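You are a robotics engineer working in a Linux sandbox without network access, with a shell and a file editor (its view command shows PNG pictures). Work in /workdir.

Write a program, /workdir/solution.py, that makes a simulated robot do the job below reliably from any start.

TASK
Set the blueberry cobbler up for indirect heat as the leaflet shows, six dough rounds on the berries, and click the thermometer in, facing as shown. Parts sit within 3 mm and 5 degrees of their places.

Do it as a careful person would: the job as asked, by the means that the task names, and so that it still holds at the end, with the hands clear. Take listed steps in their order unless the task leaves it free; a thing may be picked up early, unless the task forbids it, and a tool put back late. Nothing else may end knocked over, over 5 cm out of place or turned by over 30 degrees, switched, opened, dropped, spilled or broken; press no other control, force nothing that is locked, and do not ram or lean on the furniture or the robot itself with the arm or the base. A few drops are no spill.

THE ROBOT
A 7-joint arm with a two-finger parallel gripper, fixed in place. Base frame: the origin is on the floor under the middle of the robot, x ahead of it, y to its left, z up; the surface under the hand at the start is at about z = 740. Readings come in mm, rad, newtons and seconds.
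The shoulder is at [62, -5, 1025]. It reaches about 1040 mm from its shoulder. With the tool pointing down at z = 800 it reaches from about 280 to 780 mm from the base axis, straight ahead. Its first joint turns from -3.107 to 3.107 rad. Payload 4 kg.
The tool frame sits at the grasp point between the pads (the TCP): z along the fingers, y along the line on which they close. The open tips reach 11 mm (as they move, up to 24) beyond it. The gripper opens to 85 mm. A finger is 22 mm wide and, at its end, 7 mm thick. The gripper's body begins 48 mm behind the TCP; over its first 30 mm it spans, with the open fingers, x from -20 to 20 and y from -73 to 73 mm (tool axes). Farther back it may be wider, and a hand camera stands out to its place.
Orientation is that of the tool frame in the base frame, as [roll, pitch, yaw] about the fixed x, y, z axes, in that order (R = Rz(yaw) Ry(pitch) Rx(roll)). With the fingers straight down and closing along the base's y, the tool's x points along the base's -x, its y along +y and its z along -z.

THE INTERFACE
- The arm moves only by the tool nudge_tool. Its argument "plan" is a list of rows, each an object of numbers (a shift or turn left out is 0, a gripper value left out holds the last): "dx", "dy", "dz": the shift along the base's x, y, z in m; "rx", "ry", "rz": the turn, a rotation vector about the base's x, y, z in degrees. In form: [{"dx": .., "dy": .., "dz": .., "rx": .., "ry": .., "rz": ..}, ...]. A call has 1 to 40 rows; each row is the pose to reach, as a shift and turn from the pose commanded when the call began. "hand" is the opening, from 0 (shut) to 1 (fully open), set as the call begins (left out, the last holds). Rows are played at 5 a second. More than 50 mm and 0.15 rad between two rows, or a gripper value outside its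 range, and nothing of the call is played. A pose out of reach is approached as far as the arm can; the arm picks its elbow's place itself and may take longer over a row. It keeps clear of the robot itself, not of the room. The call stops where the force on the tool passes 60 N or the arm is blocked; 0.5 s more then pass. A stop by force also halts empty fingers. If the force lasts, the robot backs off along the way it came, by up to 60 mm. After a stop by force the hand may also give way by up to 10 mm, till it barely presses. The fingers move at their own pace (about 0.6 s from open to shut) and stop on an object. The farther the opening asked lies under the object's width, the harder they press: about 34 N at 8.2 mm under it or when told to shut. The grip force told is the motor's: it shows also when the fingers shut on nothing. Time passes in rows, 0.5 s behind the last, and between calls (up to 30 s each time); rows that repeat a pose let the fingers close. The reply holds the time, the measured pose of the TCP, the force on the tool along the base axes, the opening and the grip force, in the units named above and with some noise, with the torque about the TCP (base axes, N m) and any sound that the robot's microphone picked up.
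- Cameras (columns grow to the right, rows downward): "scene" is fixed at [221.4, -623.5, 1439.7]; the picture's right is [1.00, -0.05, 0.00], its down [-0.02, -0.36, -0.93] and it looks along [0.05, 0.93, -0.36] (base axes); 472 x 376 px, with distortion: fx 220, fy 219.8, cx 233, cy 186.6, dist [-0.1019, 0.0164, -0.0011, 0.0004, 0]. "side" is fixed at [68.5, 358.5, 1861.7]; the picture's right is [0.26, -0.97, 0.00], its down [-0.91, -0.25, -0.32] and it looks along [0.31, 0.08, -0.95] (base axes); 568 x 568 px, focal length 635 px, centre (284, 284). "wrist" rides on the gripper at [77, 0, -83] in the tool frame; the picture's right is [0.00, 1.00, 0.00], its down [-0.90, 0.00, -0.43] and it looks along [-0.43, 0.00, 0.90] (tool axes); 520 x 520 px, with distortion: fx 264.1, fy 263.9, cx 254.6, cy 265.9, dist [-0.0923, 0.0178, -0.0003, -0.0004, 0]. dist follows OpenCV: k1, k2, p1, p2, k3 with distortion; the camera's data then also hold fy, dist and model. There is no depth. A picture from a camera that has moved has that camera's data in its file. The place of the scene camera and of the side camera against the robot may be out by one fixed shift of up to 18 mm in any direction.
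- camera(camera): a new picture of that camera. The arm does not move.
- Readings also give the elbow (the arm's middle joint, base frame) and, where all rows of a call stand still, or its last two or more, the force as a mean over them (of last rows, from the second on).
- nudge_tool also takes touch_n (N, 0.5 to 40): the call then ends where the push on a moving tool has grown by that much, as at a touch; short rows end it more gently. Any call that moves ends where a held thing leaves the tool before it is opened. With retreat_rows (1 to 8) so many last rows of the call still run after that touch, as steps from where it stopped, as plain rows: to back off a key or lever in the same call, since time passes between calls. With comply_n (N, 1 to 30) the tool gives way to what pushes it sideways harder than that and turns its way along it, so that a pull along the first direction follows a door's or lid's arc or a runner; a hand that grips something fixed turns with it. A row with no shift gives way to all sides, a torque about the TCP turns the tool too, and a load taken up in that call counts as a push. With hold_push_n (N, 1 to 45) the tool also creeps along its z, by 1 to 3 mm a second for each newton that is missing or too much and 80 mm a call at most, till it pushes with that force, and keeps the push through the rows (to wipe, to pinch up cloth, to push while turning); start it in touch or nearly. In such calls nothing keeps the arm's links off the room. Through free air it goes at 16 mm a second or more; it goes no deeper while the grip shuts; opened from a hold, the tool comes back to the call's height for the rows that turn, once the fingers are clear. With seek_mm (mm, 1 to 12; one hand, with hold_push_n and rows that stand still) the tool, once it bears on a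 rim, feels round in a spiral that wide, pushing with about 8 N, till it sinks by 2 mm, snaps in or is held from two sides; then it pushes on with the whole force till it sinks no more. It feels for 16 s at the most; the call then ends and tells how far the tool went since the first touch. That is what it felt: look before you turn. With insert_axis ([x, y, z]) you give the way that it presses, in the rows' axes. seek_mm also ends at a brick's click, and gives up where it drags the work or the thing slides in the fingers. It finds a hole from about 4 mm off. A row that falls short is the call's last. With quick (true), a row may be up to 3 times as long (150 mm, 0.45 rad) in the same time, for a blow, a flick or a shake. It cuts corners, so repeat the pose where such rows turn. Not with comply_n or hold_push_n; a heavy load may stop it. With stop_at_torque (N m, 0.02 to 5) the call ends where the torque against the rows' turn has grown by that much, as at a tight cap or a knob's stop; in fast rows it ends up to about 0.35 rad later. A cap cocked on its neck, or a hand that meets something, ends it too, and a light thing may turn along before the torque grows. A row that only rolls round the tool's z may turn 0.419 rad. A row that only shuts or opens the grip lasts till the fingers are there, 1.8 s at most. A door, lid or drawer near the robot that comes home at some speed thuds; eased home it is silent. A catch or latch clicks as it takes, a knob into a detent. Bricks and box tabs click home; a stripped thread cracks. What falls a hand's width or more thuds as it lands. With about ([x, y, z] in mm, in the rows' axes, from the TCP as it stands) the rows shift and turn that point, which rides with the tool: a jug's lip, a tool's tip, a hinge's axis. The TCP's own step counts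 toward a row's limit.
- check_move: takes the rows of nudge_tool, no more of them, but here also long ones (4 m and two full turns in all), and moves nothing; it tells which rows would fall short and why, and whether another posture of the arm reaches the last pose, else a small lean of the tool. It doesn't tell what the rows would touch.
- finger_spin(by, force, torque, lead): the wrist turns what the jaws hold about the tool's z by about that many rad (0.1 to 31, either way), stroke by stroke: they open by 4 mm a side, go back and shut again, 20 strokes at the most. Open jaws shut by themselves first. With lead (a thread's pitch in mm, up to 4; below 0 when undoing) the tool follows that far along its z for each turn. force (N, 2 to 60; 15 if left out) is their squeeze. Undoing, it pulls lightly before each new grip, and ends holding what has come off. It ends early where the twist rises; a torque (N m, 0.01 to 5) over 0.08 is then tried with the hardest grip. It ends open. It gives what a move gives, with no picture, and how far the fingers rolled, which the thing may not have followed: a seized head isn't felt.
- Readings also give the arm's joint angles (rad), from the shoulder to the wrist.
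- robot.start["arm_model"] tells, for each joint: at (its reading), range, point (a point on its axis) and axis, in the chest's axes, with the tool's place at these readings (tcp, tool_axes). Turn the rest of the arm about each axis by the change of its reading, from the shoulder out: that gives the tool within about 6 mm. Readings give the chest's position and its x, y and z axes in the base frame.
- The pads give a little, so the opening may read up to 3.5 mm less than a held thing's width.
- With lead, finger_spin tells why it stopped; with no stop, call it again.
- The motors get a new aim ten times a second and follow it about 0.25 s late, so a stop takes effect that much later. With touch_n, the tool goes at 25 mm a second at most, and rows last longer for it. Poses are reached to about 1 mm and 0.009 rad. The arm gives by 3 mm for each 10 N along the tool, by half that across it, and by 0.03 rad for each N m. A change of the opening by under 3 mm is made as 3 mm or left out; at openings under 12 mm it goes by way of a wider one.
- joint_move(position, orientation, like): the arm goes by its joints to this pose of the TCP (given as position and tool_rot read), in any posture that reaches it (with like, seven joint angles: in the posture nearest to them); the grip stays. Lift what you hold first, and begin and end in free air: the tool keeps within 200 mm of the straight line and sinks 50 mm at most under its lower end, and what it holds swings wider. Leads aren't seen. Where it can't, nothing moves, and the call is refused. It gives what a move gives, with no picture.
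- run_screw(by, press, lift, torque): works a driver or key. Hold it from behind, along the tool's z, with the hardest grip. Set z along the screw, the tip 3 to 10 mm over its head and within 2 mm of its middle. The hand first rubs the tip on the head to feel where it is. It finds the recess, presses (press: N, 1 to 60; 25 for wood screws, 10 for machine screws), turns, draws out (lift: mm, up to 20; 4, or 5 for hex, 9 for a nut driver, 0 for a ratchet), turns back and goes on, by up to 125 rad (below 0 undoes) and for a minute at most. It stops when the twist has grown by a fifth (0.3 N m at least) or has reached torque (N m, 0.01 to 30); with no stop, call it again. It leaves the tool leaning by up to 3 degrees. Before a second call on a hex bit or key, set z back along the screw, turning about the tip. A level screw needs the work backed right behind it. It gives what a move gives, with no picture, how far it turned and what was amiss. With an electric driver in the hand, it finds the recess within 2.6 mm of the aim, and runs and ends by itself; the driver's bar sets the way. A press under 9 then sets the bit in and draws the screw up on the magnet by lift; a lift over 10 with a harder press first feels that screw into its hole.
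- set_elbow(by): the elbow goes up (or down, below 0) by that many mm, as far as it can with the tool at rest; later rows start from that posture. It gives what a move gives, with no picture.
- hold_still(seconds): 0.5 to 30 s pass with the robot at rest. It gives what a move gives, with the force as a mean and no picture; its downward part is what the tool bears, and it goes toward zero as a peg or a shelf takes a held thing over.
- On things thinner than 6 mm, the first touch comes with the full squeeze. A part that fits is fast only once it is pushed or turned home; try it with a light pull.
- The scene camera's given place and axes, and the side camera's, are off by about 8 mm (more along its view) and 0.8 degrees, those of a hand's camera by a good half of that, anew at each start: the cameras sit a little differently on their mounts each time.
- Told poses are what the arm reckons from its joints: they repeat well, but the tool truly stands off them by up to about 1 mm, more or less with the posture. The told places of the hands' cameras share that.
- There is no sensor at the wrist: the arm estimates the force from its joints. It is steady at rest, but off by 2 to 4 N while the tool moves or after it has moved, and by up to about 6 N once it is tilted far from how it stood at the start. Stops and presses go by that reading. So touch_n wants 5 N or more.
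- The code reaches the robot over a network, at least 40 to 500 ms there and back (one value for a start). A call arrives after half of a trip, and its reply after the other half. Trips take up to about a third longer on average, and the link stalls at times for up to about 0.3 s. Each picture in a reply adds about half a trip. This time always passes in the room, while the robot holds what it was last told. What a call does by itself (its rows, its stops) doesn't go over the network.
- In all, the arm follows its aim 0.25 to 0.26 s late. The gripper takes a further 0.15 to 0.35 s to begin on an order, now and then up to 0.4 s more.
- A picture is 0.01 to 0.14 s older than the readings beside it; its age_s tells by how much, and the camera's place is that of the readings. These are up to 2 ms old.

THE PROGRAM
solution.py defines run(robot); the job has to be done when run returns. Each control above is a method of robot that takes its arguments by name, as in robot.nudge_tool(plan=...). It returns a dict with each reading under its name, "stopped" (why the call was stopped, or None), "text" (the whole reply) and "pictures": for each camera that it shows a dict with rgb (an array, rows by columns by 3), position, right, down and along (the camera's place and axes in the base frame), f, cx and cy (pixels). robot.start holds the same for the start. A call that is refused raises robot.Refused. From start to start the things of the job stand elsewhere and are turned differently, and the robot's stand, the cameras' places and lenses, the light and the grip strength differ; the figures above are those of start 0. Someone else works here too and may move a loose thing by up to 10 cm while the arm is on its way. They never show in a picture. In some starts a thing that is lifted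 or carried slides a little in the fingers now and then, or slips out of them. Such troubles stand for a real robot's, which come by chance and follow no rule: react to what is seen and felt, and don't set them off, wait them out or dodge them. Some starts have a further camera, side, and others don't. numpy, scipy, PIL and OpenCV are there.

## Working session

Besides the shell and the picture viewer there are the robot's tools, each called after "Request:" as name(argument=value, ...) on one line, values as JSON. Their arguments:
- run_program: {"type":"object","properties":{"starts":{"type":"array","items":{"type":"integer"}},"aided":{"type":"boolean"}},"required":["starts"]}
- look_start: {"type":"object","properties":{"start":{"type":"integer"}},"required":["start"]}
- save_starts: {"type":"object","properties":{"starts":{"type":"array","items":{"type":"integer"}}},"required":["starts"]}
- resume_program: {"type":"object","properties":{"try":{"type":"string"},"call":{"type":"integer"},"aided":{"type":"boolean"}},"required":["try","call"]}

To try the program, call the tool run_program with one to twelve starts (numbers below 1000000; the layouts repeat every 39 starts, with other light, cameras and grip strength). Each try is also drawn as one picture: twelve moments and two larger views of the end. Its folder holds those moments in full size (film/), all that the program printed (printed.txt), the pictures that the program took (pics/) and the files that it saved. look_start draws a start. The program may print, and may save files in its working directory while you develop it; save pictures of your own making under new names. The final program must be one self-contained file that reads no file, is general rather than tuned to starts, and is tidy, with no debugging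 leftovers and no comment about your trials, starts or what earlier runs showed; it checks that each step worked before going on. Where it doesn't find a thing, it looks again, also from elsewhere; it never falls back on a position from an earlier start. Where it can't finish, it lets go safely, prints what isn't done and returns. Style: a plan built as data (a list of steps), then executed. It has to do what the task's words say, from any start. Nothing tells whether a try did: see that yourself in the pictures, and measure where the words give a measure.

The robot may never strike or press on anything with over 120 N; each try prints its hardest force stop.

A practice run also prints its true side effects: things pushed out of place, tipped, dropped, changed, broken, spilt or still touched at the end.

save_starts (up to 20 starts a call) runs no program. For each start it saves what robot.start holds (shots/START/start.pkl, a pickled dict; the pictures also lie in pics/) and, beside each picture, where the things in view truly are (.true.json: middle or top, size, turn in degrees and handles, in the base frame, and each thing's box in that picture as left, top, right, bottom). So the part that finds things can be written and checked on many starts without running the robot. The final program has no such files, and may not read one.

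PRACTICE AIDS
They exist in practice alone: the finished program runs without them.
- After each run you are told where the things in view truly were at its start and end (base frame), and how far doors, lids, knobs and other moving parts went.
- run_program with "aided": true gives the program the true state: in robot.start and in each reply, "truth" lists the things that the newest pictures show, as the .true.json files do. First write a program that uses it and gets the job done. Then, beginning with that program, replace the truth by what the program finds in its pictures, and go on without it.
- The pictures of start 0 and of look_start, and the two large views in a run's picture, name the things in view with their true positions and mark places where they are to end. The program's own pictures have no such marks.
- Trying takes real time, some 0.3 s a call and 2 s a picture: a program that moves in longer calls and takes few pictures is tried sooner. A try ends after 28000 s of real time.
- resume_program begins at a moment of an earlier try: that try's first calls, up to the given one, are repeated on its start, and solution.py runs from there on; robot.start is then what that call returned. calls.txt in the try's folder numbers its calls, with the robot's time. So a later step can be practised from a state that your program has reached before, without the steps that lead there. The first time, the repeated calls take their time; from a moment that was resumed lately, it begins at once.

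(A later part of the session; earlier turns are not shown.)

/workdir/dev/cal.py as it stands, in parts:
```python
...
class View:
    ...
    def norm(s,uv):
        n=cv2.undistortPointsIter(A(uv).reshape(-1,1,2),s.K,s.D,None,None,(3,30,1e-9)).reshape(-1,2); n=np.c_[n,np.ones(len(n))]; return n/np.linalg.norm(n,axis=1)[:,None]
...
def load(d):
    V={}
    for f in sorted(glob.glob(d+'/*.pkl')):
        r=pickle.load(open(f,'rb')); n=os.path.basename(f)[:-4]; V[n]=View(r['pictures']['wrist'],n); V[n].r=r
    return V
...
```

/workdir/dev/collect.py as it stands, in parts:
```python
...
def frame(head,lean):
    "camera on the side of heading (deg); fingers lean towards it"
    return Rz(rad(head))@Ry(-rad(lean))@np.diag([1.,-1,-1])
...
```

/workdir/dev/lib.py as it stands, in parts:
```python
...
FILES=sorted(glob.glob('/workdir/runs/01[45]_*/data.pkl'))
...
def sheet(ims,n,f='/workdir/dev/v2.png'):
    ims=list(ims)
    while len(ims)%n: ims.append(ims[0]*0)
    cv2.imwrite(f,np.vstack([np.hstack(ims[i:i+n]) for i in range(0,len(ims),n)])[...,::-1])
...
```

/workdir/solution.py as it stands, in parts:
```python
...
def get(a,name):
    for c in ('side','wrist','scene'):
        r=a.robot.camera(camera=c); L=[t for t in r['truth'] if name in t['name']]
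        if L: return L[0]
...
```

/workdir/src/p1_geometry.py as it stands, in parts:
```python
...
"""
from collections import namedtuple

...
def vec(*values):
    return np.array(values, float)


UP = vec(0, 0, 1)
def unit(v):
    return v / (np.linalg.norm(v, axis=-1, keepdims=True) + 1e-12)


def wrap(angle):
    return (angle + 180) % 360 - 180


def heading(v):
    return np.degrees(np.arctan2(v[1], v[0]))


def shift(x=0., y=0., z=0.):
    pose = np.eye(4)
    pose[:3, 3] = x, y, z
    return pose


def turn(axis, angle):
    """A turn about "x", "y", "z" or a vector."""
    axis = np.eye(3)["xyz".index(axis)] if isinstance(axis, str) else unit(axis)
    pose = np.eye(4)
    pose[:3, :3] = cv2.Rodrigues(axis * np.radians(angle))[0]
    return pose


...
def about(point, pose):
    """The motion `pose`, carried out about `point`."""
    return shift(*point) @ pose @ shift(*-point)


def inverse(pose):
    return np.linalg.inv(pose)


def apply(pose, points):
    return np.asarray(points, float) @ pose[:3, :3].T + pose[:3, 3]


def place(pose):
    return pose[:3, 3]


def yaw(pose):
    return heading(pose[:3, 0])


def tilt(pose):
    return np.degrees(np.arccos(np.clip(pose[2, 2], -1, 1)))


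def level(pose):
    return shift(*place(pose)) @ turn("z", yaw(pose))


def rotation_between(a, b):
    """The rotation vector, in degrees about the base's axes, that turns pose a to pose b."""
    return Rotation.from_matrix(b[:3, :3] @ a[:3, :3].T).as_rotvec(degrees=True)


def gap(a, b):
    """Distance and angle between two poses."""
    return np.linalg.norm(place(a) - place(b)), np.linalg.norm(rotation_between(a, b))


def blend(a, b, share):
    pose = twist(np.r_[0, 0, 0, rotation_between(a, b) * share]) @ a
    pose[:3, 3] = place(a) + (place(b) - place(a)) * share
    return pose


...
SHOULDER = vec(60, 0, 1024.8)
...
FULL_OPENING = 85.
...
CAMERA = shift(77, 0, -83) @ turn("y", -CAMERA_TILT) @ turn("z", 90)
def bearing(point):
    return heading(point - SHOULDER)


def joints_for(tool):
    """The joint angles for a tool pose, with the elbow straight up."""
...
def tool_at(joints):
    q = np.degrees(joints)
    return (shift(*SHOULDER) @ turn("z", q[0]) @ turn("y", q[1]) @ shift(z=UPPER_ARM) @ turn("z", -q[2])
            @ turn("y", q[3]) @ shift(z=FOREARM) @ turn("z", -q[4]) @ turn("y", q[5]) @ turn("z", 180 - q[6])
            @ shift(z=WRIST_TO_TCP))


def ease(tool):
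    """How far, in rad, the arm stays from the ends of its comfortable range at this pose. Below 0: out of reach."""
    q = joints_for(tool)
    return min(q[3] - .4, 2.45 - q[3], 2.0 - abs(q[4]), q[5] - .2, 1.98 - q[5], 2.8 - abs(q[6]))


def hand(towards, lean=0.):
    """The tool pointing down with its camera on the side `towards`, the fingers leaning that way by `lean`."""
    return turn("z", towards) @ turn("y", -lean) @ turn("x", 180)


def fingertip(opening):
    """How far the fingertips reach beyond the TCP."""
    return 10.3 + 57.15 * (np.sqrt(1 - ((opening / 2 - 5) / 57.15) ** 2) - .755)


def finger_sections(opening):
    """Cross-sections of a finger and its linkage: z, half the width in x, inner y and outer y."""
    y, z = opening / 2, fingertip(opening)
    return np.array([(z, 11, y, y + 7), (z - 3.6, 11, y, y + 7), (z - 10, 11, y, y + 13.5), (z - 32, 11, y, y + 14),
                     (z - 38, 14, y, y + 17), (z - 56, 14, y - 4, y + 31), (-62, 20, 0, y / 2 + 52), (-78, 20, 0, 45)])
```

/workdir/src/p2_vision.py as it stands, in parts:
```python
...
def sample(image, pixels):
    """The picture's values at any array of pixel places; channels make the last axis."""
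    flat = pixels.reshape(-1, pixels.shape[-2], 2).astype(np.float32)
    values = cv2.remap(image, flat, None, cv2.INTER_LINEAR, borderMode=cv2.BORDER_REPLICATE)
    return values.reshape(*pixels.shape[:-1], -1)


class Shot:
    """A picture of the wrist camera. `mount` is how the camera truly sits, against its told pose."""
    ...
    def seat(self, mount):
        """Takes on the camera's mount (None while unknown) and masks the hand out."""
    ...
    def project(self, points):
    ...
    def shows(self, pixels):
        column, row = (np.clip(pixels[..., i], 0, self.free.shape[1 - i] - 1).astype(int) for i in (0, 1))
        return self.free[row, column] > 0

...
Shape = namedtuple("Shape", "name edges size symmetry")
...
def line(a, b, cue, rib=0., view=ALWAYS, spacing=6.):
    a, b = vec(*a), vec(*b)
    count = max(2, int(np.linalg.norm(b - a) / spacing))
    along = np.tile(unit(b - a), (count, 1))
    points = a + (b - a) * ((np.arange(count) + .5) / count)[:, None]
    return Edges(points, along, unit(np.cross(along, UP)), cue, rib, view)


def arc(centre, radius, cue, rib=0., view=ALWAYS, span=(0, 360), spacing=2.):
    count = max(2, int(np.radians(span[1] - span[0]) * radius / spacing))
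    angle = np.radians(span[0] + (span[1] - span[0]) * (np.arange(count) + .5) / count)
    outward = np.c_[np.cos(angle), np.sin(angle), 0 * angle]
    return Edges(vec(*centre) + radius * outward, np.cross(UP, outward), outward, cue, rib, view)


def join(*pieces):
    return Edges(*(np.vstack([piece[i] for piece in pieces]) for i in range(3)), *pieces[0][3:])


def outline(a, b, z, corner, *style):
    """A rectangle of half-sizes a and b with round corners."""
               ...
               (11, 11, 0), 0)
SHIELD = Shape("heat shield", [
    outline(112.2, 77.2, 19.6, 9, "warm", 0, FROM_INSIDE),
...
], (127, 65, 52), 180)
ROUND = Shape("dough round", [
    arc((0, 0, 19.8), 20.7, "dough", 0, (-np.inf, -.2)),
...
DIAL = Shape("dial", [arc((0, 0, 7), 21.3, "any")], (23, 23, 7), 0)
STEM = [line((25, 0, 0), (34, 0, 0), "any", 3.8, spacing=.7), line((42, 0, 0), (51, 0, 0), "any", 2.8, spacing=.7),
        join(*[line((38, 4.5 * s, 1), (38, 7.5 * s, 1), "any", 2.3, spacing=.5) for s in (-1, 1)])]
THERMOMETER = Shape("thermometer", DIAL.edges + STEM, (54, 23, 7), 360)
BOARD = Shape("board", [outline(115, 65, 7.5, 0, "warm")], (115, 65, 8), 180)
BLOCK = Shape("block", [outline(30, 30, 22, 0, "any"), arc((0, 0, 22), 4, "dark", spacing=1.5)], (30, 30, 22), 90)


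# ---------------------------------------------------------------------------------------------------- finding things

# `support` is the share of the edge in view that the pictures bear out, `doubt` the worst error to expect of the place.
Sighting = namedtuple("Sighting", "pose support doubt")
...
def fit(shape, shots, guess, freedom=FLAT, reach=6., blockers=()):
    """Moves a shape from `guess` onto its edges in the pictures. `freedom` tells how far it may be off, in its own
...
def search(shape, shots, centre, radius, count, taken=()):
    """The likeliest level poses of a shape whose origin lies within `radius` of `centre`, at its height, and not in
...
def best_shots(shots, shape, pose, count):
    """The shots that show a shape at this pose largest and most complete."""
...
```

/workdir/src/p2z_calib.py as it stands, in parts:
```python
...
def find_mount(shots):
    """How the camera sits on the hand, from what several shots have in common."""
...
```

View /workdir/dev/v2.png

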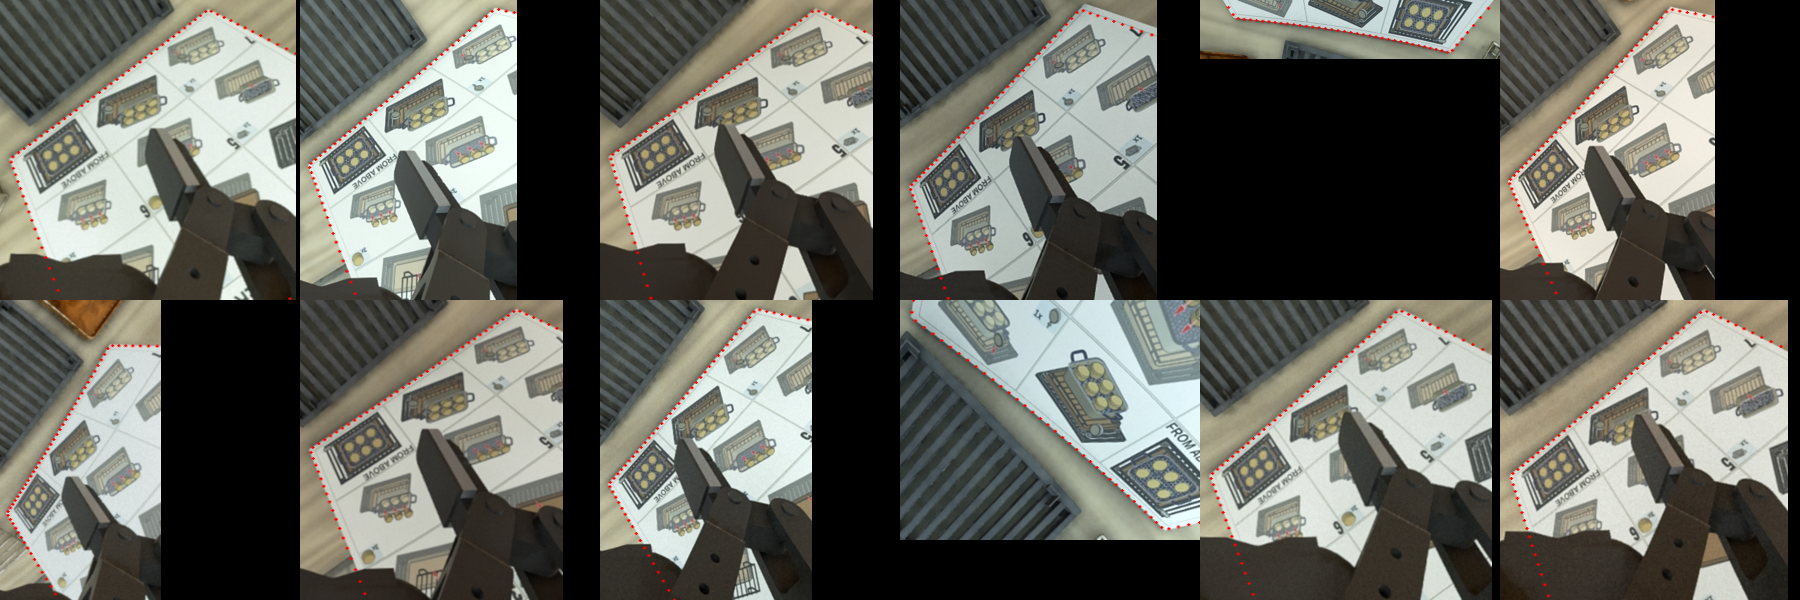

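```bash
cd /workdir/dev; cat > t20.py <<'EOF'
from lib import *
E=[]
for i in range(39):
    st=pickle.load(open(f'/workdir/shots/{i}/start.pkl','rb')); s=Shot(st['pictures']['wrist'],85,None)
    P=shift(*st['position']); P[:3,:3]=Rotation.from_euler('xyz',st['tool_rot']).as_matrix(); d=inverse(P)@s.tool; E.append([*place(d),*rotation_between(np.eye(4),d),*gap(P,tool_at(st['joint angles']))])
    c=vec(*st['pictures']['scene']['position']); print('%d: r%d az%d z%d'%(i,np.hypot(*(c-SHOULDER)[:2]),bearing(c),c[2]),end=' | ')
E=np.array(E); print(); print(E.mean(0),E.std(0),E.max(0)); print({k:v for k,v in st['pictures']['wrist'].items() if k!='rgb'}); print(st['text'][:900])
EOF
python3 t20.py; sed -n '/^def run/,$p' ../runs/012_start15/solution.py; grep -n "IN\|UP" ../runs/013_start15/printed.txt | head -14
```

```text
0: r644 az-75 z1439 | 1: r726 az62 z1262 | 2: r589 az-54 z1433 | 3: r638 az-90 z1428 | 4: r714 az-61 z1431 | 5: r722 az62 z1264 | 6: r716 az-62 z1427 | 7: r660 az-75 z1423 | 8: r503 az-70 z1279 | 9: r637 az89 z1275 | 10: r599 az55 z1422 | 11: r661 az-75 z1424 | 12: r661 az75 z1423 | 13: r582 az54 z1281 | 14: r655 az-75 z1268 | 15: r493 az-90 z1263 | 16: r631 az-89 z1271 | 17: r721 az-62 z1424 | 18: r644 az89 z1430 | 19: r519 az70 z1425 | 20: r519 az-69 z1431 | 21: r514 az70 z1431 | 22: r716 az-61 z1270 | 23: r644 az-75 z1280 | 24: r727 az-62 z1422 | 25: r589 az53 z1435 | 26: r663 az-75 z1423 | 27: r638 az89 z1271 | 28: r641 az-89 z1425 | 29: r719 az-61 z1430 | 30: r650 az75 z1432 | 31: r584 az54 z1273 | 32: r716 az62 z1427 | 33: r664 az75 z1424 | 34: r520 az71 z1262 | 35: r590 az-54 z1431 | 36: r587 az54 z1275 | 37: r642 az-89 z1425 | 38: r664 az75 z1265 | 
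[-0.05  0.06 -0.1   0.01  0.01 -0.01  5.69  0.11] [0.26 0.27 0.14 0.05 0.05 0.06 5.53 0.04] [ 0.52  0.58  0.17  0.13  0.12  0.13 18.33  0.22]
{'position': array([ 368.5,  113. , 1099.8]), 'right': array([-0.,  1.,  0.]), 'down': array([0.9 , 0.  , 0.43]), 'along': array([ 0.43,  0.  , -0.9 ]), 'f': 264.1, 'cx': 254.6, 'cy': 265.9, 'fy': 263.9, 'dist': array([-0.09,  0.02, -0.  , -0.  ,  0.  ]), 'model': 'radial', 'age_s': 0.041}
time_s: 0.0
position: [445.9, 112.8, 1016.6]
tool_rot: [3.141, 0.0, 3.141]
wrist_force: [0.0, 0.0, 0.0]
ft_torque: [0.0, 0.0, 0.0]
opening: 85.0
gripper_force: 0.1
joint angles: [-0.281, 0.347, -0.768, 1.641, 0.251, 1.257, 2.608]
elbow: [191.9, -45.0, 1421.8]
chest position: [0.1, -0.1, 1024.7]
chest axes: [[1.0, 0.0004, 0.0], [-0.0004, 1.0, 0.0], [0.0, 0.0, 1.0]]
def run(robot):
    a=Arm(robot); a.quiet=1
    K=A([318.0,-372.9,774])
    t=get(a,'thermo'); print(t)
    D=a.p+a.R@A([0,0,0]); D=A([319.5,-372.5,833.])
    Q=Rot.from_rotvec(rad(-7)*Rz(rad(-12))@A([1,0,0])).as_matrix()
    a.go(D+Q@(a.p-D)+[0,0,1],Q@a.R,hold=2); a.cam('u0'); print(get(a,'thermo'))
    p2=a.p.copy()
    for z in (-3,-6,-8,-10,-12,-14,-16,-18,-20,-22,-24,-26):
        r=a.go(p2+[0,0,z],step=3,hold=3); print('IN',z,(a.mp-p2).round(1),r['wrist_force'],r['opening'],[l for l in r['text'].split('\n') if 'sound' in l or 'click' in l])
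        if r['wrist_force'][2]>7: break
    a.cam('u1'); print(get(a,'thermo'))
    a.go(a.p+[0,0,1.5],hold=2)
    a.grip(60); print(get(a,'thermo')); a.cam('u2'); still(a,2); print(get(a,'thermo'))
4:IN -1 [-0.3  0.4  0.3] [-1.4, 1.4, 3.5] 14.0 []
5:IN -2 [-0.2  0.3  0.3] [-1.7, 1.7, 5.5] 14.0 []
6:IN -3 [0.  0.1 0.3] [-1.8, 2.0, 7.6] 14.0 []
7:IN -4 [ 0.1 -0.1 -0.2] [-2.0, 2.1, 9.3] 14.0 []
8:IN -5 [ 0.2  0.  -0.8] [-1.5, 1.4, 10.1] 14.0 []
9:IN -6 [ 0.2  0.1 -0.8] [-1.6, 1.4, 11.3] 14.0 []
10:IN -7 [ 0.2  0.  -1.2] [-1.7, 1.7, 13.0] 14.0 []
11:IN -8 [ 0.2  0.  -1.4] [-2.0, 1.7, 14.7] 14.0 []
12:IN -9 [ 0.2  0.  -1.5] [-2.1, 1.9, 15.2] 14.0 []
13:IN -10 [ 0.1 -0.1 -4.1] [-1.9, 1.7, 13.3] 14.0 []
15:IN -11 [ 0.3 -0.2 -5. ] [-1.9, 1.4, 13.2] 14.0 ['heard: snap']
16:IN -12 [ 0.4 -0.2 -5.3] [-2.3, 1.8, 15.0] 14.0 []
17:IN -13 [ 0.5 -0.1 -5.4] [-2.9, 2.4, 17.8] 14.0 []
18:IN -14 [ 0.5 -0.1 -5.4] [-3.3, 2.8, 19.8] 14.0 []
```

```bash
cd /workdir; cat runs/015_start48/printed.txt | head -5; grep -h -i "refus" runs/*/printed.txt | head; python3 - <<'EOF'
import pickle,numpy as np
d=pickle.load(open('/workdir/runs/015_start48/data.pkl','rb'))
for k in d:
    if 'arm' in d[k]: print(k,d[k]['arm']['position'],d[k]['arm']['time_s'],end='; ')
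print(pickle.load(open('/workdir/shots/9/start.pkl','rb'))['pictures']['scene']['position'])
EOF
```

```text
s2 REFUSED it found no way there; nothing moved
s3 REFUSED it found no way there; nothing moved
s2 REFUSED it found no way there; nothing moved
s0 [458.9, 2.3, 1168.9] 8.6; s1 [384.4, 230.8, 1168.7] 11.0; g0 [547.0, 429.7, 992.9] 17.6; g1 [437.1, 421.2, 944.9] 20.9; g2 [537.6, 347.5, 962.9] 27.1; g3 [563.0, 386.3, 999.6] 30.0; g4 [613.5, 328.3, 992.8] 34.2; z0 [529.7, 83.9, 1073.3] 40.5; z1 [386.7, 337.9, 1074.0] 43.2; z2 [411.2, 603.7, 1073.4] 46.4; shield [546.6, 617.3, 898.6] 48.2; thermo [464.2, 667.6, 845.1] 50.2; trivet [589.8, 11.2, 922.6] 54.5; dish [381.3, 35.5, 935.0] 56.9; round0 [372.7, 516.1, 859.8] 60.2; round1 [320.1, 355.6, 859.5] 62.6; [  68.8  637.8 1275.8]
```

```bash
cd /workdir; grep -l REFUSED runs/*/printed.txt; grep -n "L=\[(az" runs/014_start0/solution.py; cd dev; python3 - <<'EOF'
from lib import *
for i in range(39):
    st=pickle.load(open(f'/workdir/shots/{i}/start.pkl','rb'))
    if 'side' in st['pictures']:
        c=vec(*st['pictures']['side']['position']); print('%d: r%d az%d z%d'%(i,np.hypot(*(c-SHOULDER)[:2]),bearing(c),c[2]),end=' | ')
ims=[cv2.resize(cv2.imread(f'/workdir/shots/{i}/pics/000_scene.png')[...,::-1],(630,500)) for i in (9,0,1)]+[cv2.resize(cv2.imread(f)[...,::-1],(630,500)) for f in sorted(glob.glob('/workdir/runs/015_start48/film/*'))[1:4]]
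sheet(ims,3)
EOF
```

```text
runs/014_start0/printed.txt
runs/015_start48/printed.txt
102:    L=[(az,330,540,32) for az in (50,10,-30,-70,-110)]+[(az,450,470,2) for az in (-95,-50,-5,40)]
0: r358 az88 z1861 | 1: r502 az69 z1917 | 2: r388 az60 z1860 | 3: r572 az-43 z1937 | 4: r253 az11 z1893 | 5: r557 az42 z1832 | 6: r144 az-29 z1847 | 7: r657 az-60 z1912 | 8: r633 az81 z1844 | 9: r657 az80 z1845 | 10: r562 az78 z1793 | 11: r770 az-2 z1845 | 12: r395 az89 z1906 | 13: r455 az5 z2253 | 14: r487 az-14 z1908 | 15: r471 az-2 z1875 | 16: r610 az33 z1880 | 17: r109 az-59 z1897 | 18: r318 az101 z2118 | 19: r445 az63 z1909 | 20: r731 az-10 z1865 | 21: r539 az47 z1786 | 22: r652 az83 z1855 | 23: r514 az42 z1905 | 24: r424 az13 z1821 | 25: r784 az-6 z1845 | 26: r444 az-14 z1896 | 27: r564 az60 z1835 | 28: r606 az-4 z1878 | 29: r637 az91 z2252 | 30: r419 az3 z1846 | 31: r564 az-13 z1856 | 32: r795 az-33 z1871 | 33: r611 az52 z2304 | 34: r437 az89 z1846 | 35: r481 az32 z1845 | 36: r676 az-6 z1860 | 37: r544 az0 z1861 | 38: r527 az85 z1837 | 
```

View /workdir/dev/v2.png

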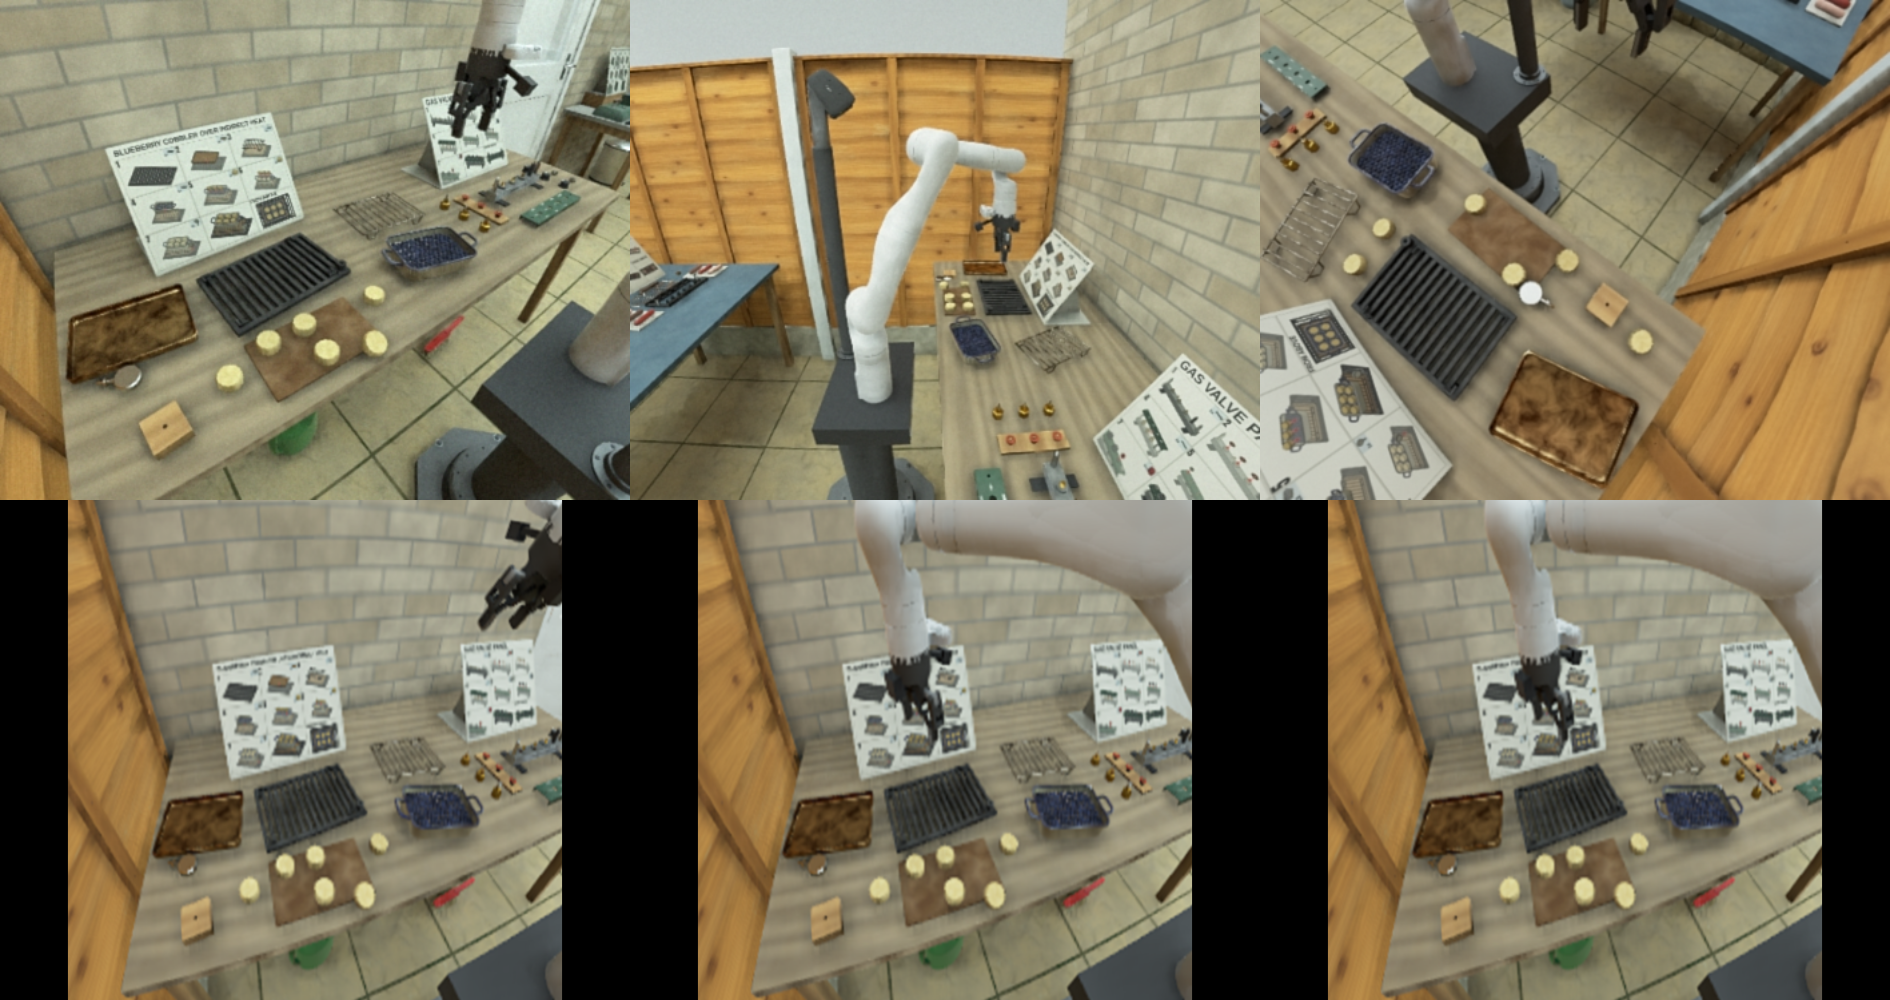

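```bash
cd /workdir/dev; python3 - <<'EOF'
from lib import *
for f in FILES:
    n=int(f.split('start')[1].split('/')[0]); c=vec(*pickle.load(open(f'/workdir/shots/{n%39}/start.pkl','rb'))['pictures']['scene']['position'])
    d=pickle.load(open(f,'rb')); Q=[vec(*v['arm']['joint angles']) for v in d.values() if 'arm' in v]; m=1e9
    for a,b in zip(Q,Q[1:]):
        for s in np.linspace(0,1,20):
            q=a+(b-a)*s; T=tool_at(q); w=place(T)-309.5*T[:3,2]; e=SHOULDER+420.8*vec(np.sin(q[1])*np.cos(q[0]),np.sin(q[1])*np.sin(q[0]),np.cos(q[1]))
            m=min(m,np.linalg.norm(np.vstack([np.linspace(e,w,20),np.linspace(w,place(T),20)])-c,axis=1).min())
    print(n,round(m),round(min(q[1] for q in Q),2),end=' | ')
EOF
```

```text
0 280 -0.19 | 3 273 -0.19 | 40 89 -0.19 | 41 528 -0.19 | 43 543 -0.19 | 44 79 -0.19 | 45 308 -0.19 | 47 486 -0.19 | 48 274 -0.19 | 49 98 -0.19 | 50 267 -0.19 | 52 361 -0.19 | 
```

```bash
cd /workdir; python3 - <<'EOF'
p='/workdir/src/p2_vision.py'; s=open(p).read()
a=s.index('BOARD = Shape'); b=s.index('\n\n# ---------------------------------------------------------------------------------------------------- finding things')
s=s[:a]+'''BOARD = Shape("board", [outline(115, 65, 7.5, 0, "warm")], (115, 65, 8), 180)
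BLOCK = Shape("block", [outline(30, 30, 22, 0, "any"), arc((0, 0, 22), 4, "dark", spacing=1.5)], (30, 30, 22), 90)
SHEET = [(-210, 0, 0), (210, 0, 0), (210, 135, 265), (-210, 135, 265)]
LEAFLET = Shape("leaflet", [line(SHEET[i], SHEET[(i + 1) % 4], "steel", spacing=12.) for i in range(4)],
                (210, 30, 265), 360)
LEAFLET_FOOT = LEAFLET._replace(edges=LEAFLET.edges[:1])
'''+s[b:]
s+='''

def best_fit(shape, shots, guesses, *how):
    return max((fit(shape, shots, guess, *how) for guess in guesses), key=lambda sighting: sighting.support,
               default=Sighting(None, 0., np.inf))


def top_colours(shot, pose, height, radius):
    rings = [arc((0, 0, height), radius * share, "any", spacing=1.).points for share in (.25, .5, .75, 1)]
    return shot.colours(apply(pose, np.vstack(rings)))


def is_dough(shot, pose):
    colours = top_colours(shot, pose, 20, 12)
    if not len(colours):
        return False
    red, green, blue = np.median(colours, 0)
    return green - blue > .13 * green and red - green < .8 * (green - blue)


def shows_print(shot, pose):
    """Whether the thermometer's side that the pose calls its top is the printed one rather than the plain back."""
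    grey = top_colours(shot, pose, 7, 16).mean(1)
    return np.percentile(abs(np.diff(grey)), 93) > .08 * np.median(grey)


def plain_discs(shot, radius, height):
    """Poses that a plain disc at about this height would have, if it were one of the smooth ovals in the picture."""
    image = cv2.GaussianBlur(shot.rgb, (0, 0), .8)
    rough = np.linalg.norm([cv2.Sobel(image, cv2.CV_32F, *order, scale=1 / 8) for order in ((1, 0), (0, 1))], axis=(0, 3))
    poses = []
    for limit in (2.5, 5):
        smooth = cv2.morphologyEx(np.uint8(rough < limit) * shot.free, cv2.MORPH_OPEN, np.ones((3, 3), np.uint8))
        for contour in cv2.findContours(smooth, cv2.RETR_LIST, cv2.CHAIN_APPROX_NONE)[0]:
            if not 40 < len(contour) < 400:
                continue
            rays = shot.rays(contour[:, 0].astype(float)) @ shot.pose[:3, :3].T
            sight = unit(rays.mean(0))
            far = (height - shot.eye[2]) / sight[2]
            if not 0 < far < 600:
                continue
            u = unit(np.cross(sight, (1, 0, 0)))
            v = np.cross(sight, u)
            flat = far * rays / (rays @ sight)[:, None] @ np.c_[u, v]
            (x, y), axes, angle = cv2.fitEllipse(flat.astype(np.float32))
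            aligned = np.exp(-1j * np.radians(angle)) * (flat - (x, y)) @ (1, 1j)
            ragged = np.std(2 * np.hypot(aligned.real / axes[0], aligned.imag / axes[1]))
            minor, major = vec(*axes) + 4 * far / shot.focal[0]
            if ragged > .08 or abs(major / 2 / radius - 1) > .15:
                continue
            aside = (u * np.cos(np.radians(angle)) + v * np.sin(np.radians(angle))) * np.sqrt(major ** 2 - minor ** 2)
            poses += [shift(*shot.eye + far * sight + x * u + y * v)
                      @ turn(np.cross(UP, normal), np.degrees(np.arccos(normal[2])))
                      for normal in (unit(side * aside - minor * sight) for side in (-1, 1)) if normal[2] > .6]
    return poses


def aim_stem(shots, dial):
    """Turns a lying thermometer about its dial to where the stem shows best, and tells how well it shows."""
    poses = np.array([dial @ turn("z", a) @ turn("y", b) for a in range(0, 360, 3) for b in (-8, 0, 8)])
    if tilt(dial) > 22:
        poses = poses[poses[:, 2, 0] > .85 * np.sin(np.radians(tilt(dial)))]
    total = 0
    for shot in shots:
        contrasts = []
        for edges in STEM:
            points = edges.points @ poses[:, :3, :3].transpose(0, 2, 1) + poses[:, None, :3, 3]
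            along = edges.along @ poses[:, :3, :3].transpose(0, 2, 1)
            aside = unit(np.cross(along, points - shot.eye)) * (edges.rib + 2.2)
            middle, left, right = (sample(shot.rgb, shot.project(points + k * aside)) for k in (0, 1, -1))
            ridge = np.maximum(((middle - left) * (middle - right)).sum(-1), 0) ** .5
            contrast = np.minimum(3 * ridge / ((middle + left + right).mean(-1) + 1), .6)
            contrasts.append((contrast * shot.shows(shot.project(points))).mean(1))
        total = total + np.mean(np.sqrt(contrasts), 0) ** 2 / len(shots)
    return poses[total.argmax()], total.max()


def fit_thermometer(shots, guess):
    """Fits a lying thermometer: the dial first, then the stem."""
    dial = fit(DIAL, shots, guess, vec(10, 10, 5, 5, 5, .01), 5.)
    pose, stem = aim_stem(shots, dial.pose)
    whole = fit(THERMOMETER, shots, pose, vec(10, 10, 5, 2, 2, 5), 3.)
    return whole._replace(support=(dial.support + whole.support) / 2 * min(stem / .25, 1))
'''
open(p,'w').write(s)
EOF
cat > src/p3_room.py <<'EOF'


# ---------------------------------------------------------------------------------------------------- room to move

# A box with round upright corners; with a `wall`, only a ring of that thickness.
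Solid = namedtuple("Solid", "pose half corner wall")


def slab(a, b, bottom, top, corner=0., wall=0., at=(0, 0)):
    return Solid(shift(*at, (bottom + top) / 2), vec(a, b, (top - bottom) / 2), corner, wall)


def posed(pose, solids):
    return [solid._replace(pose=pose @ solid.pose) for solid in solids]


def box_distance(excess):
    return np.linalg.norm(np.maximum(excess, 0), axis=-1) + np.minimum(excess.max(-1), 0)


def distance(solid, points):
    """How far the points lie outside a solid; inside it, below 0."""
    excess = abs((points - place(solid.pose)) @ solid.pose[:3, :3]) - solid.half
    sideways = box_distance(excess[..., :2] + solid.corner) - solid.corner
    if solid.wall:
        sideways = abs(sideways + solid.wall / 2) - solid.wall / 2
    return box_distance(np.stack([sideways, excess[..., 2]], -1))


def clearances(points, solids, horizon=60.):
    """The least distance of the points from each of the solids, as far as the horizon."""
    points = points.reshape(-1, 3)
    gaps = []
    for solid in solids:
        reach = abs(solid.pose[:3, :3]) @ solid.half + horizon
        near = points[(abs(points - place(solid.pose)) < reach).all(1)]
        gaps.append(min(distance(solid, near).min(), horizon) if len(near) else horizon)
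    return np.array(gaps)


def surface(solids, spacing):
    """Points all over the outside of the solids."""
    clouds = []
    for solid in solids:
        ticks = [np.linspace(-half, half, int(np.ceil(2 * half / spacing)) + 1) for half in solid.half]
        points = np.stack(np.meshgrid(*ticks), -1).reshape(-1, 3)
        points = points[(abs(points) > solid.half - 1e-6).any(1)]
        inner = np.clip(points[:, :2], solid.corner - solid.half[:2], solid.half[:2] - solid.corner)
        beyond = points[:, :2] - inner
        points[:, :2] = inner + unit(beyond) * np.minimum(np.linalg.norm(beyond, axis=1, keepdims=True), solid.corner)
        clouds.append(apply(solid.pose, points))
    return np.vstack(clouds)


HAND_BODY = surface([slab(46, 46, -350, -78, 46), slab(21, 17, -115, -77, at=(82, 0)),
                     slab(20, 20, -130, -85, at=(-37, 0)), slab(40, 46, -180, -125, 15, at=(40, 0))], 24)


@lru_cache
def hand_points(opening):
    """Points all over the hand, in the tool's frame."""
    sections = finger_sections(opening)
    sections = np.vstack([sections, (sections[1:] + sections[:-1]) / 2])
    return np.vstack([HAND_BODY, [(x * half, side * y, z) for z, half, *ys in sections for y in ys
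                                  for x in (-1, -.5, 0, .5, 1) for side in (-1, 1)]])


def swept(poses, points):
    return np.array([apply(pose, points) for pose in poses])


def backed(tool, by):
    """The tool drawn back as nearly upwards as it can go without the pads moving across their faces."""
    closing = tool[:3, 1]
    return shift(*by * unit(UP - closing[2] * closing)) @ tool


def risk(tool, opening, solids):
    """How awkward and tight it is to work at this pose: infinite where it is out of reach or the hand won't fit."""
    slack = min(ease(tool), ease(backed(tool, 60)))
    if slack < -.2:
        return np.inf
    gaps = clearances(apply(tool, hand_points(opening)), solids, 25.)
    if gaps.min() < 0:
        return np.inf
    return np.exp(-gaps / 3).sum() + .3 * np.exp(-slack / .1) + .02 * abs(joints_for(tool)[6])
EOF
cat > src/p4_arm.py <<'EOF'


# ---------------------------------------------------------------------------------------------------- the arm

class Trouble(Exception):
    """Something didn't go as planned. The step may be tried again."""


ROW_KEYS = "dx", "dy", "dz", "rx", "ry", "rz"
ROWS_A_SECOND, MOST_ROWS, TURN_SPEED = 5, 40, 38.


class Arm:
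    def __init__(self, robot):
        self.robot = robot
        self.mount = None
        self.read(robot.start)

    def read(self, reply):
        self.reply = reply
        self.pose = shift(*reply["position"])
        self.pose[:3, :3] = Rotation.from_euler("xyz", reply["tool_rot"]).as_matrix()
        self.joints = vec(*reply["joint angles"])
        self.opening = reply["opening"]

    def shoot(self):
        reply = self.robot.camera(camera="wrist")
        shot = Shot(reply["pictures"]["wrist"], self.opening, self.mount)
        dev_shot(self, reply, shot)  #dev
        return shot

    def nudge(self, poses, **options):
        """Plays the poses as rows and tells whether they ran to their end."""
        rows = [np.r_[(place(pose) - place(self.pose)) / 1000, rotation_between(self.pose, pose)] for pose in poses]
        self.read(self.robot.nudge_tool(plan=[dict(zip(ROW_KEYS, map(float, row))) for row in rows], **options))
        dev_nudge(self, poses, options)  #dev
        return not self.reply["stopped"] and "out of reach" not in self.reply["text"]

    def follow(self, poses, speed=200., **options):
        """Goes through the poses, starting and stopping gently, and tells whether it got to the last."""
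        poses = [self.pose, *poses]
        legs = [gap(a, b) for a, b in zip(poses, poses[1:])]
        clock = np.cumsum([0] + [max(length / speed, angle / TURN_SPEED, 1e-3) for length, angle in legs])
        needed = 1.5 * ROWS_A_SECOND * clock[-1]
        calls = int(np.ceil(needed / (MOST_ROWS - 1)))
        beats = np.linspace(0, 1, int(np.ceil(needed / calls)) + 1)[1:]
        for call in range(calls):
            times = (call + beats ** 2 * (3 - 2 * beats)) / calls * clock[-1]
            marks = np.minimum(np.interp(times, clock, range(len(poses))), len(legs) - 1e-9)
            rows = [blend(poses[int(mark)], poses[int(mark) + 1], mark % 1) for mark in marks]
            if not self.nudge(rows + rows[-1:], **options):
                return False
        return True

    def go(self, *poses, speed=200., **options):
        if not self.follow(poses, speed, **options):
            raise Trouble(f"the arm stopped short ({self.reply['stopped'] or 'out of reach'})")

    def swing(self, goal):
        """Goes by the joints to the posture with the elbow straight up."""
        joints = joints_for(goal)
        angles = Rotation.from_matrix(goal[:3, :3]).as_euler("xyz")
        try:
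            self.read(self.robot.joint_move(position=place(goal).tolist(), orientation=angles.tolist(),
                                            like=joints.tolist()))
        except self.robot.Refused:
            log("joint_move refused", place(goal), joints)  #dev
            self.go(*[tool_at(q) for q in np.linspace(self.joints, joints, 30)[1:]])
        if gap(self.pose, goal)[0] > 15:
            raise Trouble("the arm didn't get where it was sent")

    def set_opening(self, opening):
        self.nudge([self.pose] * 3, hand=opening / FULL_OPENING)

    def heard_click(self):
        return any(word in line for line in self.reply["text"].splitlines() if line.startswith("heard")
                   for word in ("snap", "click"))
EOF
sed -i 's/^from collections import namedtuple/from collections import namedtuple\nfrom functools import lru_cache/' src/p1_geometry.py
```

```text
(no output)
```

```bash
cd /workdir; cat > src/p5_parts.py <<'EOF'


# ---------------------------------------------------------------------------------------------------- parts and grips

# `tool` is the tool's pose in the part's frame. The fingers come in at the opening `enter`, are told to go to `shut`,
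# then read within `reads`, and let go at `leave`.
Grip = namedtuple("Grip", "tool enter shut reads leave cost")
LEANS = (0, 12, -12, 24, 35, 45)
UPRIGHT = turn("y", 90)


def pads(orientation, spot, width, ahead=0.):
    """The tool with its fingertips, `width` apart, at `spot`, and then moved `ahead` along their ends."""
    return shift(*spot) @ orientation @ shift(x=ahead, z=-fingertip(width))


def sine(angle):
    return np.sin(np.radians(angle))


SHIELD_GRIPS = [
    Grip(pads(hand(along + back, lean), (*wall, 5 + abs(sine(lean)) * (11 - 12 * abs(sine(lean)))), 3, 12 * sine(lean)),
         25, 0, (1.5, 7), 25, cost + abs(lean) / 150)
    for wall, along, cost in (((0, -78.5), 0, 0), ((113.5, 0), 90, .3)) for back in (0, 180) for lean in LEANS]
TRIVET_GRIPS = [Grip(pads(hand(90, lean), (0, 0, 22), 48), 55, 30, (44, 51), 55, abs(lean) / 100) for lean in LEANS]
DISH_GRIPS = [
    Grip(pads(turn("x", 8) @ hand(towards, lean), (0, -60, 34.5 + 11 * abs(sine(lean))), 4),
         25, 0, (2, 9), 25, abs(lean) / 40)
    for towards in (0, 180) for lean in (0, 10, -10, 20)]
ROUND_GRIPS = [Grip(pads(hand(0, lean), (0, 0, 12), 41, 8 * sine(lean)), enter, 41, (38, 44), 46.5, cost + abs(lean) / 100)
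               for enter, cost in ((58, 0), (50, .3)) for lean in LEANS]
RIM_GRIPS = [Grip(pads(hand(towards, lean), (0, 0, max(-3.5, 11 * abs(sine(lean)) - 10)), 46, 7 * sine(lean)),
                  enter, 30, (42, 49), 58, cost + abs(lean) / 100 + abs(sine(towards)) / 4)
             for enter, cost in ((60, 0), (53, .3)) for towards in (0, 25, -25, 180, 155, -155, 45, -45, 135, -135)
             for lean in (*LEANS, 55, 65)]
STANDING_GRIPS = [Grip(pads(hand(0, lean), (7, 0, 2.5), 46), 60, 30, (42, 49), 60, cost) for lean, cost in ((50, 0), (42, .2))]
FACE_GRIPS = [Grip(inverse(UPRIGHT) @ pads(hand(towards, lean), (0, 0, 7), 14), 34, 0, (11, 18), 34, abs(lean) / 60)
              for towards in (90, -90) for lean in (0, 12, -12, 24)]

# `afar` is the shape to search for and `sure` the support that counts as seen. `levels` are the heights over the table
# at which the part may lie flat. `slip` is how far it may shift and turn in the fingers.
Part = namedtuple("Part", "shape afar sure levels solids grips slip", defaults=((), None))
SLIP = vec(6, 6, 6, 8, 8, 4)

GRATE_PART = Part(GRATE, GRATE, .5, (0,), [
    slab(146, 96, 0, GRATE_TOP), slab(10.5, 10.5, 0, SOCKET_TOP, 10.5, at=SOCKET_PLACE[:2]),
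    *[slab(14, 14, 0, 26, at=(x - 14, y)) for x in (-110, 110) for y in (-75, 75)]])
SHIELD_PART = Part(SHIELD, SHIELD, .7, (0, 18), [slab(115, 80, 0, 3, 10), slab(115, 80, 0, 20, 10, 3)], SHIELD_GRIPS, SLIP)
TRIVET_PART = Part(TRIVET, TRIVET, .7, (0, 22), [slab(109.5, 74.5, 0, 30)], TRIVET_GRIPS, SLIP)
DISH_PART = Part(DISH, DISH, .48, (0, 52), [
    slab(88, 59, 0, 34, 20), slab(94, 65.5, 0, 50.5, 24, 5.7), *[slab(15, 28, 42, 50, at=(x, 0)) for x in (-112, 112)]],
    DISH_GRIPS, SLIP)
ROUND_PART = Part(ROUND, ROUND_FROM_AFAR, .5, (0, 8, 86), [slab(22, 22, 0, 20, 22)], ROUND_GRIPS, vec(4, 2, 2, 3, 4, .01))
THERMOMETER_PART = Part(THERMOMETER, DIAL, .62, (7.7, 15.7, 25.7), [
    slab(23, 23, -7.5, 7.5, 23), slab(16, 4, -4, 4, at=(38, 0)), slab(3, 8, -7.5, 7.5, at=(38, 0))],
    RIM_GRIPS, vec(4, 1, 4, 1, 8, 5))
BOARD_PART = Part(BOARD, BOARD, .45, (0,), [slab(115, 65, 0, 8)])
BLOCK_PART = Part(BLOCK, BLOCK, .85, (0,), [slab(30, 30, 0, 22)])
LEAFLET_PART = Part(LEAFLET, LEAFLET_FOOT, .7, (2,), [
    Solid(turn("x", 63) @ shift(0, 149, -20), vec(214, 152, 22), 0, 0), slab(214, 60, 0, 140, at=(0, 135))])


class Thing:
    """A part on the table. `spot` is its place on the grate once its turn has come."""

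    def __init__(self, part, pose=None):
        self.part, self.pose, self.spot = part, pose, None
        self.name = part.shape.name
        self.small = min(part.shape.size[:2]) < 30

    def solids(self):
        return posed(self.pose, self.part.solids)

    def top(self):
        return apply(self.pose, (0, 0, self.part.shape.size[2]))

    def footprint(self):
        return self.pose, self.part.shape.size

    def spins(self):
        """The turns that leave the thing looking the same."""
        return [turn("z", angle) for angle in np.arange(0, 360, self.part.shape.symmetry or 7.5)]
EOF
cat > src/p6_looking.py <<'EOF'


# ---------------------------------------------------------------------------------------------------- looking about

TABLE_HEIGHT = 740.
WANTED = [(LEAFLET_PART, False), (SHIELD_PART, True), (DISH_PART, True), (TRIVET_PART, True), *[(ROUND_PART, True)] * 6,
          (THERMOMETER_PART, True), (BLOCK_PART, False), (BOARD_PART, False)]
# Views of the grate, as spin and slant; spots to look at, along the grate and away from the robot.
GRATE_VIEWS = (-100, 0), (-50, 25), (0, 0), (45, -20), (95, 0)
FIRST_SPOTS = (300, -10), (0, -150), (-280, -110)
ALL_SPOTS = (-360, 40), (-330, -200), (0, -220), (330, -200), (360, 110), (0, 0)


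def raised(tool, lift):
    inward = unit((SHOULDER - place(tool)) * (1, 1, 0))
    return max((shift(*lift * (UP + k * inward)) @ tool for k in (0, .5, 1)), key=lambda pose: min(ease(pose), 0))


class Bench:
    """What is known of the table, and the moves of the empty hand that find it out."""

    def __init__(self, robot):
        self.arm = Arm(robot)
        self.table = TABLE_HEIGHT
        self.things, self.walls = [], []
        self.grate = self.area = None

    def all_of(self, part):
        return [thing for thing in self.things if thing.part is part]

    def solids(self, but=None):
        fixed = [slab(2000, 2000, self.table - 50, self.table), slab(60, 60, 0, SHOULDER[2] + 70, 60, at=SHOULDER[:2])]
        return fixed + self.walls + [solid for thing in self.things if thing is not but for solid in thing.solids()]

    def front(self):
        """The grate's pose, turned so that y points away from the robot."""
        away = self.grate.pose[:3, 1] @ (place(self.grate.pose) - SHOULDER) > 0
        return self.grate.pose @ turn("z", 0 if away else 180)

    def room(self, tools):
        return clearances(swept(tools, hand_points(round(self.arm.opening))), self.solids()).min()

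    def travel(self, goal):
        start = self.arm.pose
        needed = min(30, self.room([start]) - 3, self.room([goal]) - 3)
        length, angle = gap(start, goal)
        if length < 130 and angle < 20 and self.room([blend(start, goal, k / 8) for k in range(8)]) > needed:
            return self.arm.go(goal)
        for lift in (0, 60, 130, 200):
            first, last = raised(start, lift), raised(goal, lift)
            joints = joints_for(first) if lift else self.arm.joints
            if self.room([tool_at(q) for q in np.linspace(joints, joints_for(last), 24)]) > needed:
                break
        if lift:
            self.arm.go(first)
        self.arm.swing(last)
        if lift:
            self.arm.go(goal)

    def view(self, target, height, spin=0., slant=0.):
        """A shot of the target, from as nearly straight above as the arm and the room allow."""
        azimuth = bearing(target)
        sideways = turn("z", azimuth)[:3, 1]
        for outward in (0, 6, -6, 12, -12, 18, -18, 24, -24, 30, 36, 42):
            for more in (0, 35, -35):
                tool = turn(sideways, -outward) @ hand(azimuth + spin + more, 10 + slant)
                sight = (tool @ turn("y", -10))[:3, 2]
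                tool[:3, 3] = target - height * sight - apply(tool, place(CAMERA))
                if ease(tool) > .03 and self.room([tool]) > 25:
                    self.travel(tool)
                    return self.arm.shoot()
        raise Trouble("there is no way to look there")

    def views(self, spots, height):
        shots = []
        for target in apply(self.front(), [(*spot, 0) for spot in spots]):
            with suppress(Trouble):
                shots.append(self.view(target, height))
        return shots

    def sight(self, thing, shots, guess):
        """Fits a thing from a guess; one that seems to lie flat on something is fitted as lying flat."""
        shape = thing.part.shape
        if shape is THERMOMETER:
            loose = fit_thermometer(shots, guess)
        elif shape is LEAFLET:
            return fit(shape, shots, guess, vec(30, 30, 3, 1, 1, 10), 10.)
        else:
            loose = fit(shape, shots, guess, LOOSE * (1, 1, 1, 1, 1, 1 if shape.symmetry else .001))
        if shape is ROUND and not is_dough(shots[0], loose.pose):
            return loose._replace(support=0.)
        drop = min(self.table + vec(*thing.part.levels) - loose.pose[2, 3], key=abs)
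        if abs(drop) < 4 and tilt(loose.pose) < (9 if thing.small else 3):
            flat = fit(shape, shots, shift(z=drop) @ level(loose.pose), FLAT * (1, 1, 1, 1, 1, 1 if shape.symmetry else .001), 3.)
            if flat.support > loose.support - .1:
                return loose._replace(pose=flat.pose)
        return loose

    def seek(self, thing, shots, centre, radius):
        """The pose of a thing within `radius` of `centre`, or None where the shots don't show it."""
        part = thing.part
        others = [other for other in self.things if other is not thing and other.part is not BOARD_PART
                  and (thing.small or not other.small)]
        guesses = [] if thing.pose is None else [thing.pose]
        for height in {part.levels[0], part.levels[0 if thing.spot is None else -1]}:
            taken = [other.footprint() for other in others if abs(other.pose[2, 3] - self.table - height) < 12]
            guesses += search(part.afar, shots, vec(*centre[:2], self.table + height), radius, 3, taken)
        if part is THERMOMETER_PART:
            guesses += [face @ shift(z=-7) for shot in shots for face in plain_discs(shot, 21.3, self.table + 19)
                        if np.linalg.norm((place(face) - centre)[:2]) < radius]
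        sightings = [self.sight(thing, best_shots(shots, part.shape, guess, 2), guess) for guess in guesses]
        dev_seek(thing, sightings)  #dev
        sightings = [sighting for sighting in sightings if sighting.support > part.sure and sighting.doubt < 4
                     and not any(other.small and gap(other.pose, sighting.pose)[0] < 19 for other in others)]
        return max(sightings, key=lambda sighting: sighting.support).pose if sightings else None

    def locate(self, thing):
        """Looks at a thing from above and returns that shot. Where it has gone, looks nearby and then everywhere."""
        wider = [[apply(inverse(self.front()), place(thing.pose))[:2]], ALL_SPOTS]
        for _ in range(5):
            shot = self.view(thing.top(), 200 if thing.small else 250)
            pose = self.seek(thing, [shot], place(thing.pose), 110)
            if pose is not None and gap(pose, thing.pose)[0] < 30:
                thing.pose = pose
                return shot
            while pose is None and wider:
                pose = self.seek(thing, [shot, *self.views(wider.pop(0), 340)], place(self.grate.pose), 600)
            if pose is None:
                break
            thing.pose = pose
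        raise Trouble(f"the {thing.name} isn't to be found")

    def find_grate(self):
        """Looks out over the table in one direction after another, and returns the shots."""
        start = bearing(place(self.arm.pose))
        foot = vec(*SHOULDER[:2], self.table)
        shots = []
        for azimuth in sorted(range(-75, 76, 30), key=lambda azimuth: abs(azimuth - .65 * start)):
            ahead, tool = turn("z", azimuth)[:3, 0], hand(azimuth, 25)
            tool[:3, 3] = foot + 480 * ahead + 500 * UP - apply(tool, place(CAMERA))
            self.travel(tool)
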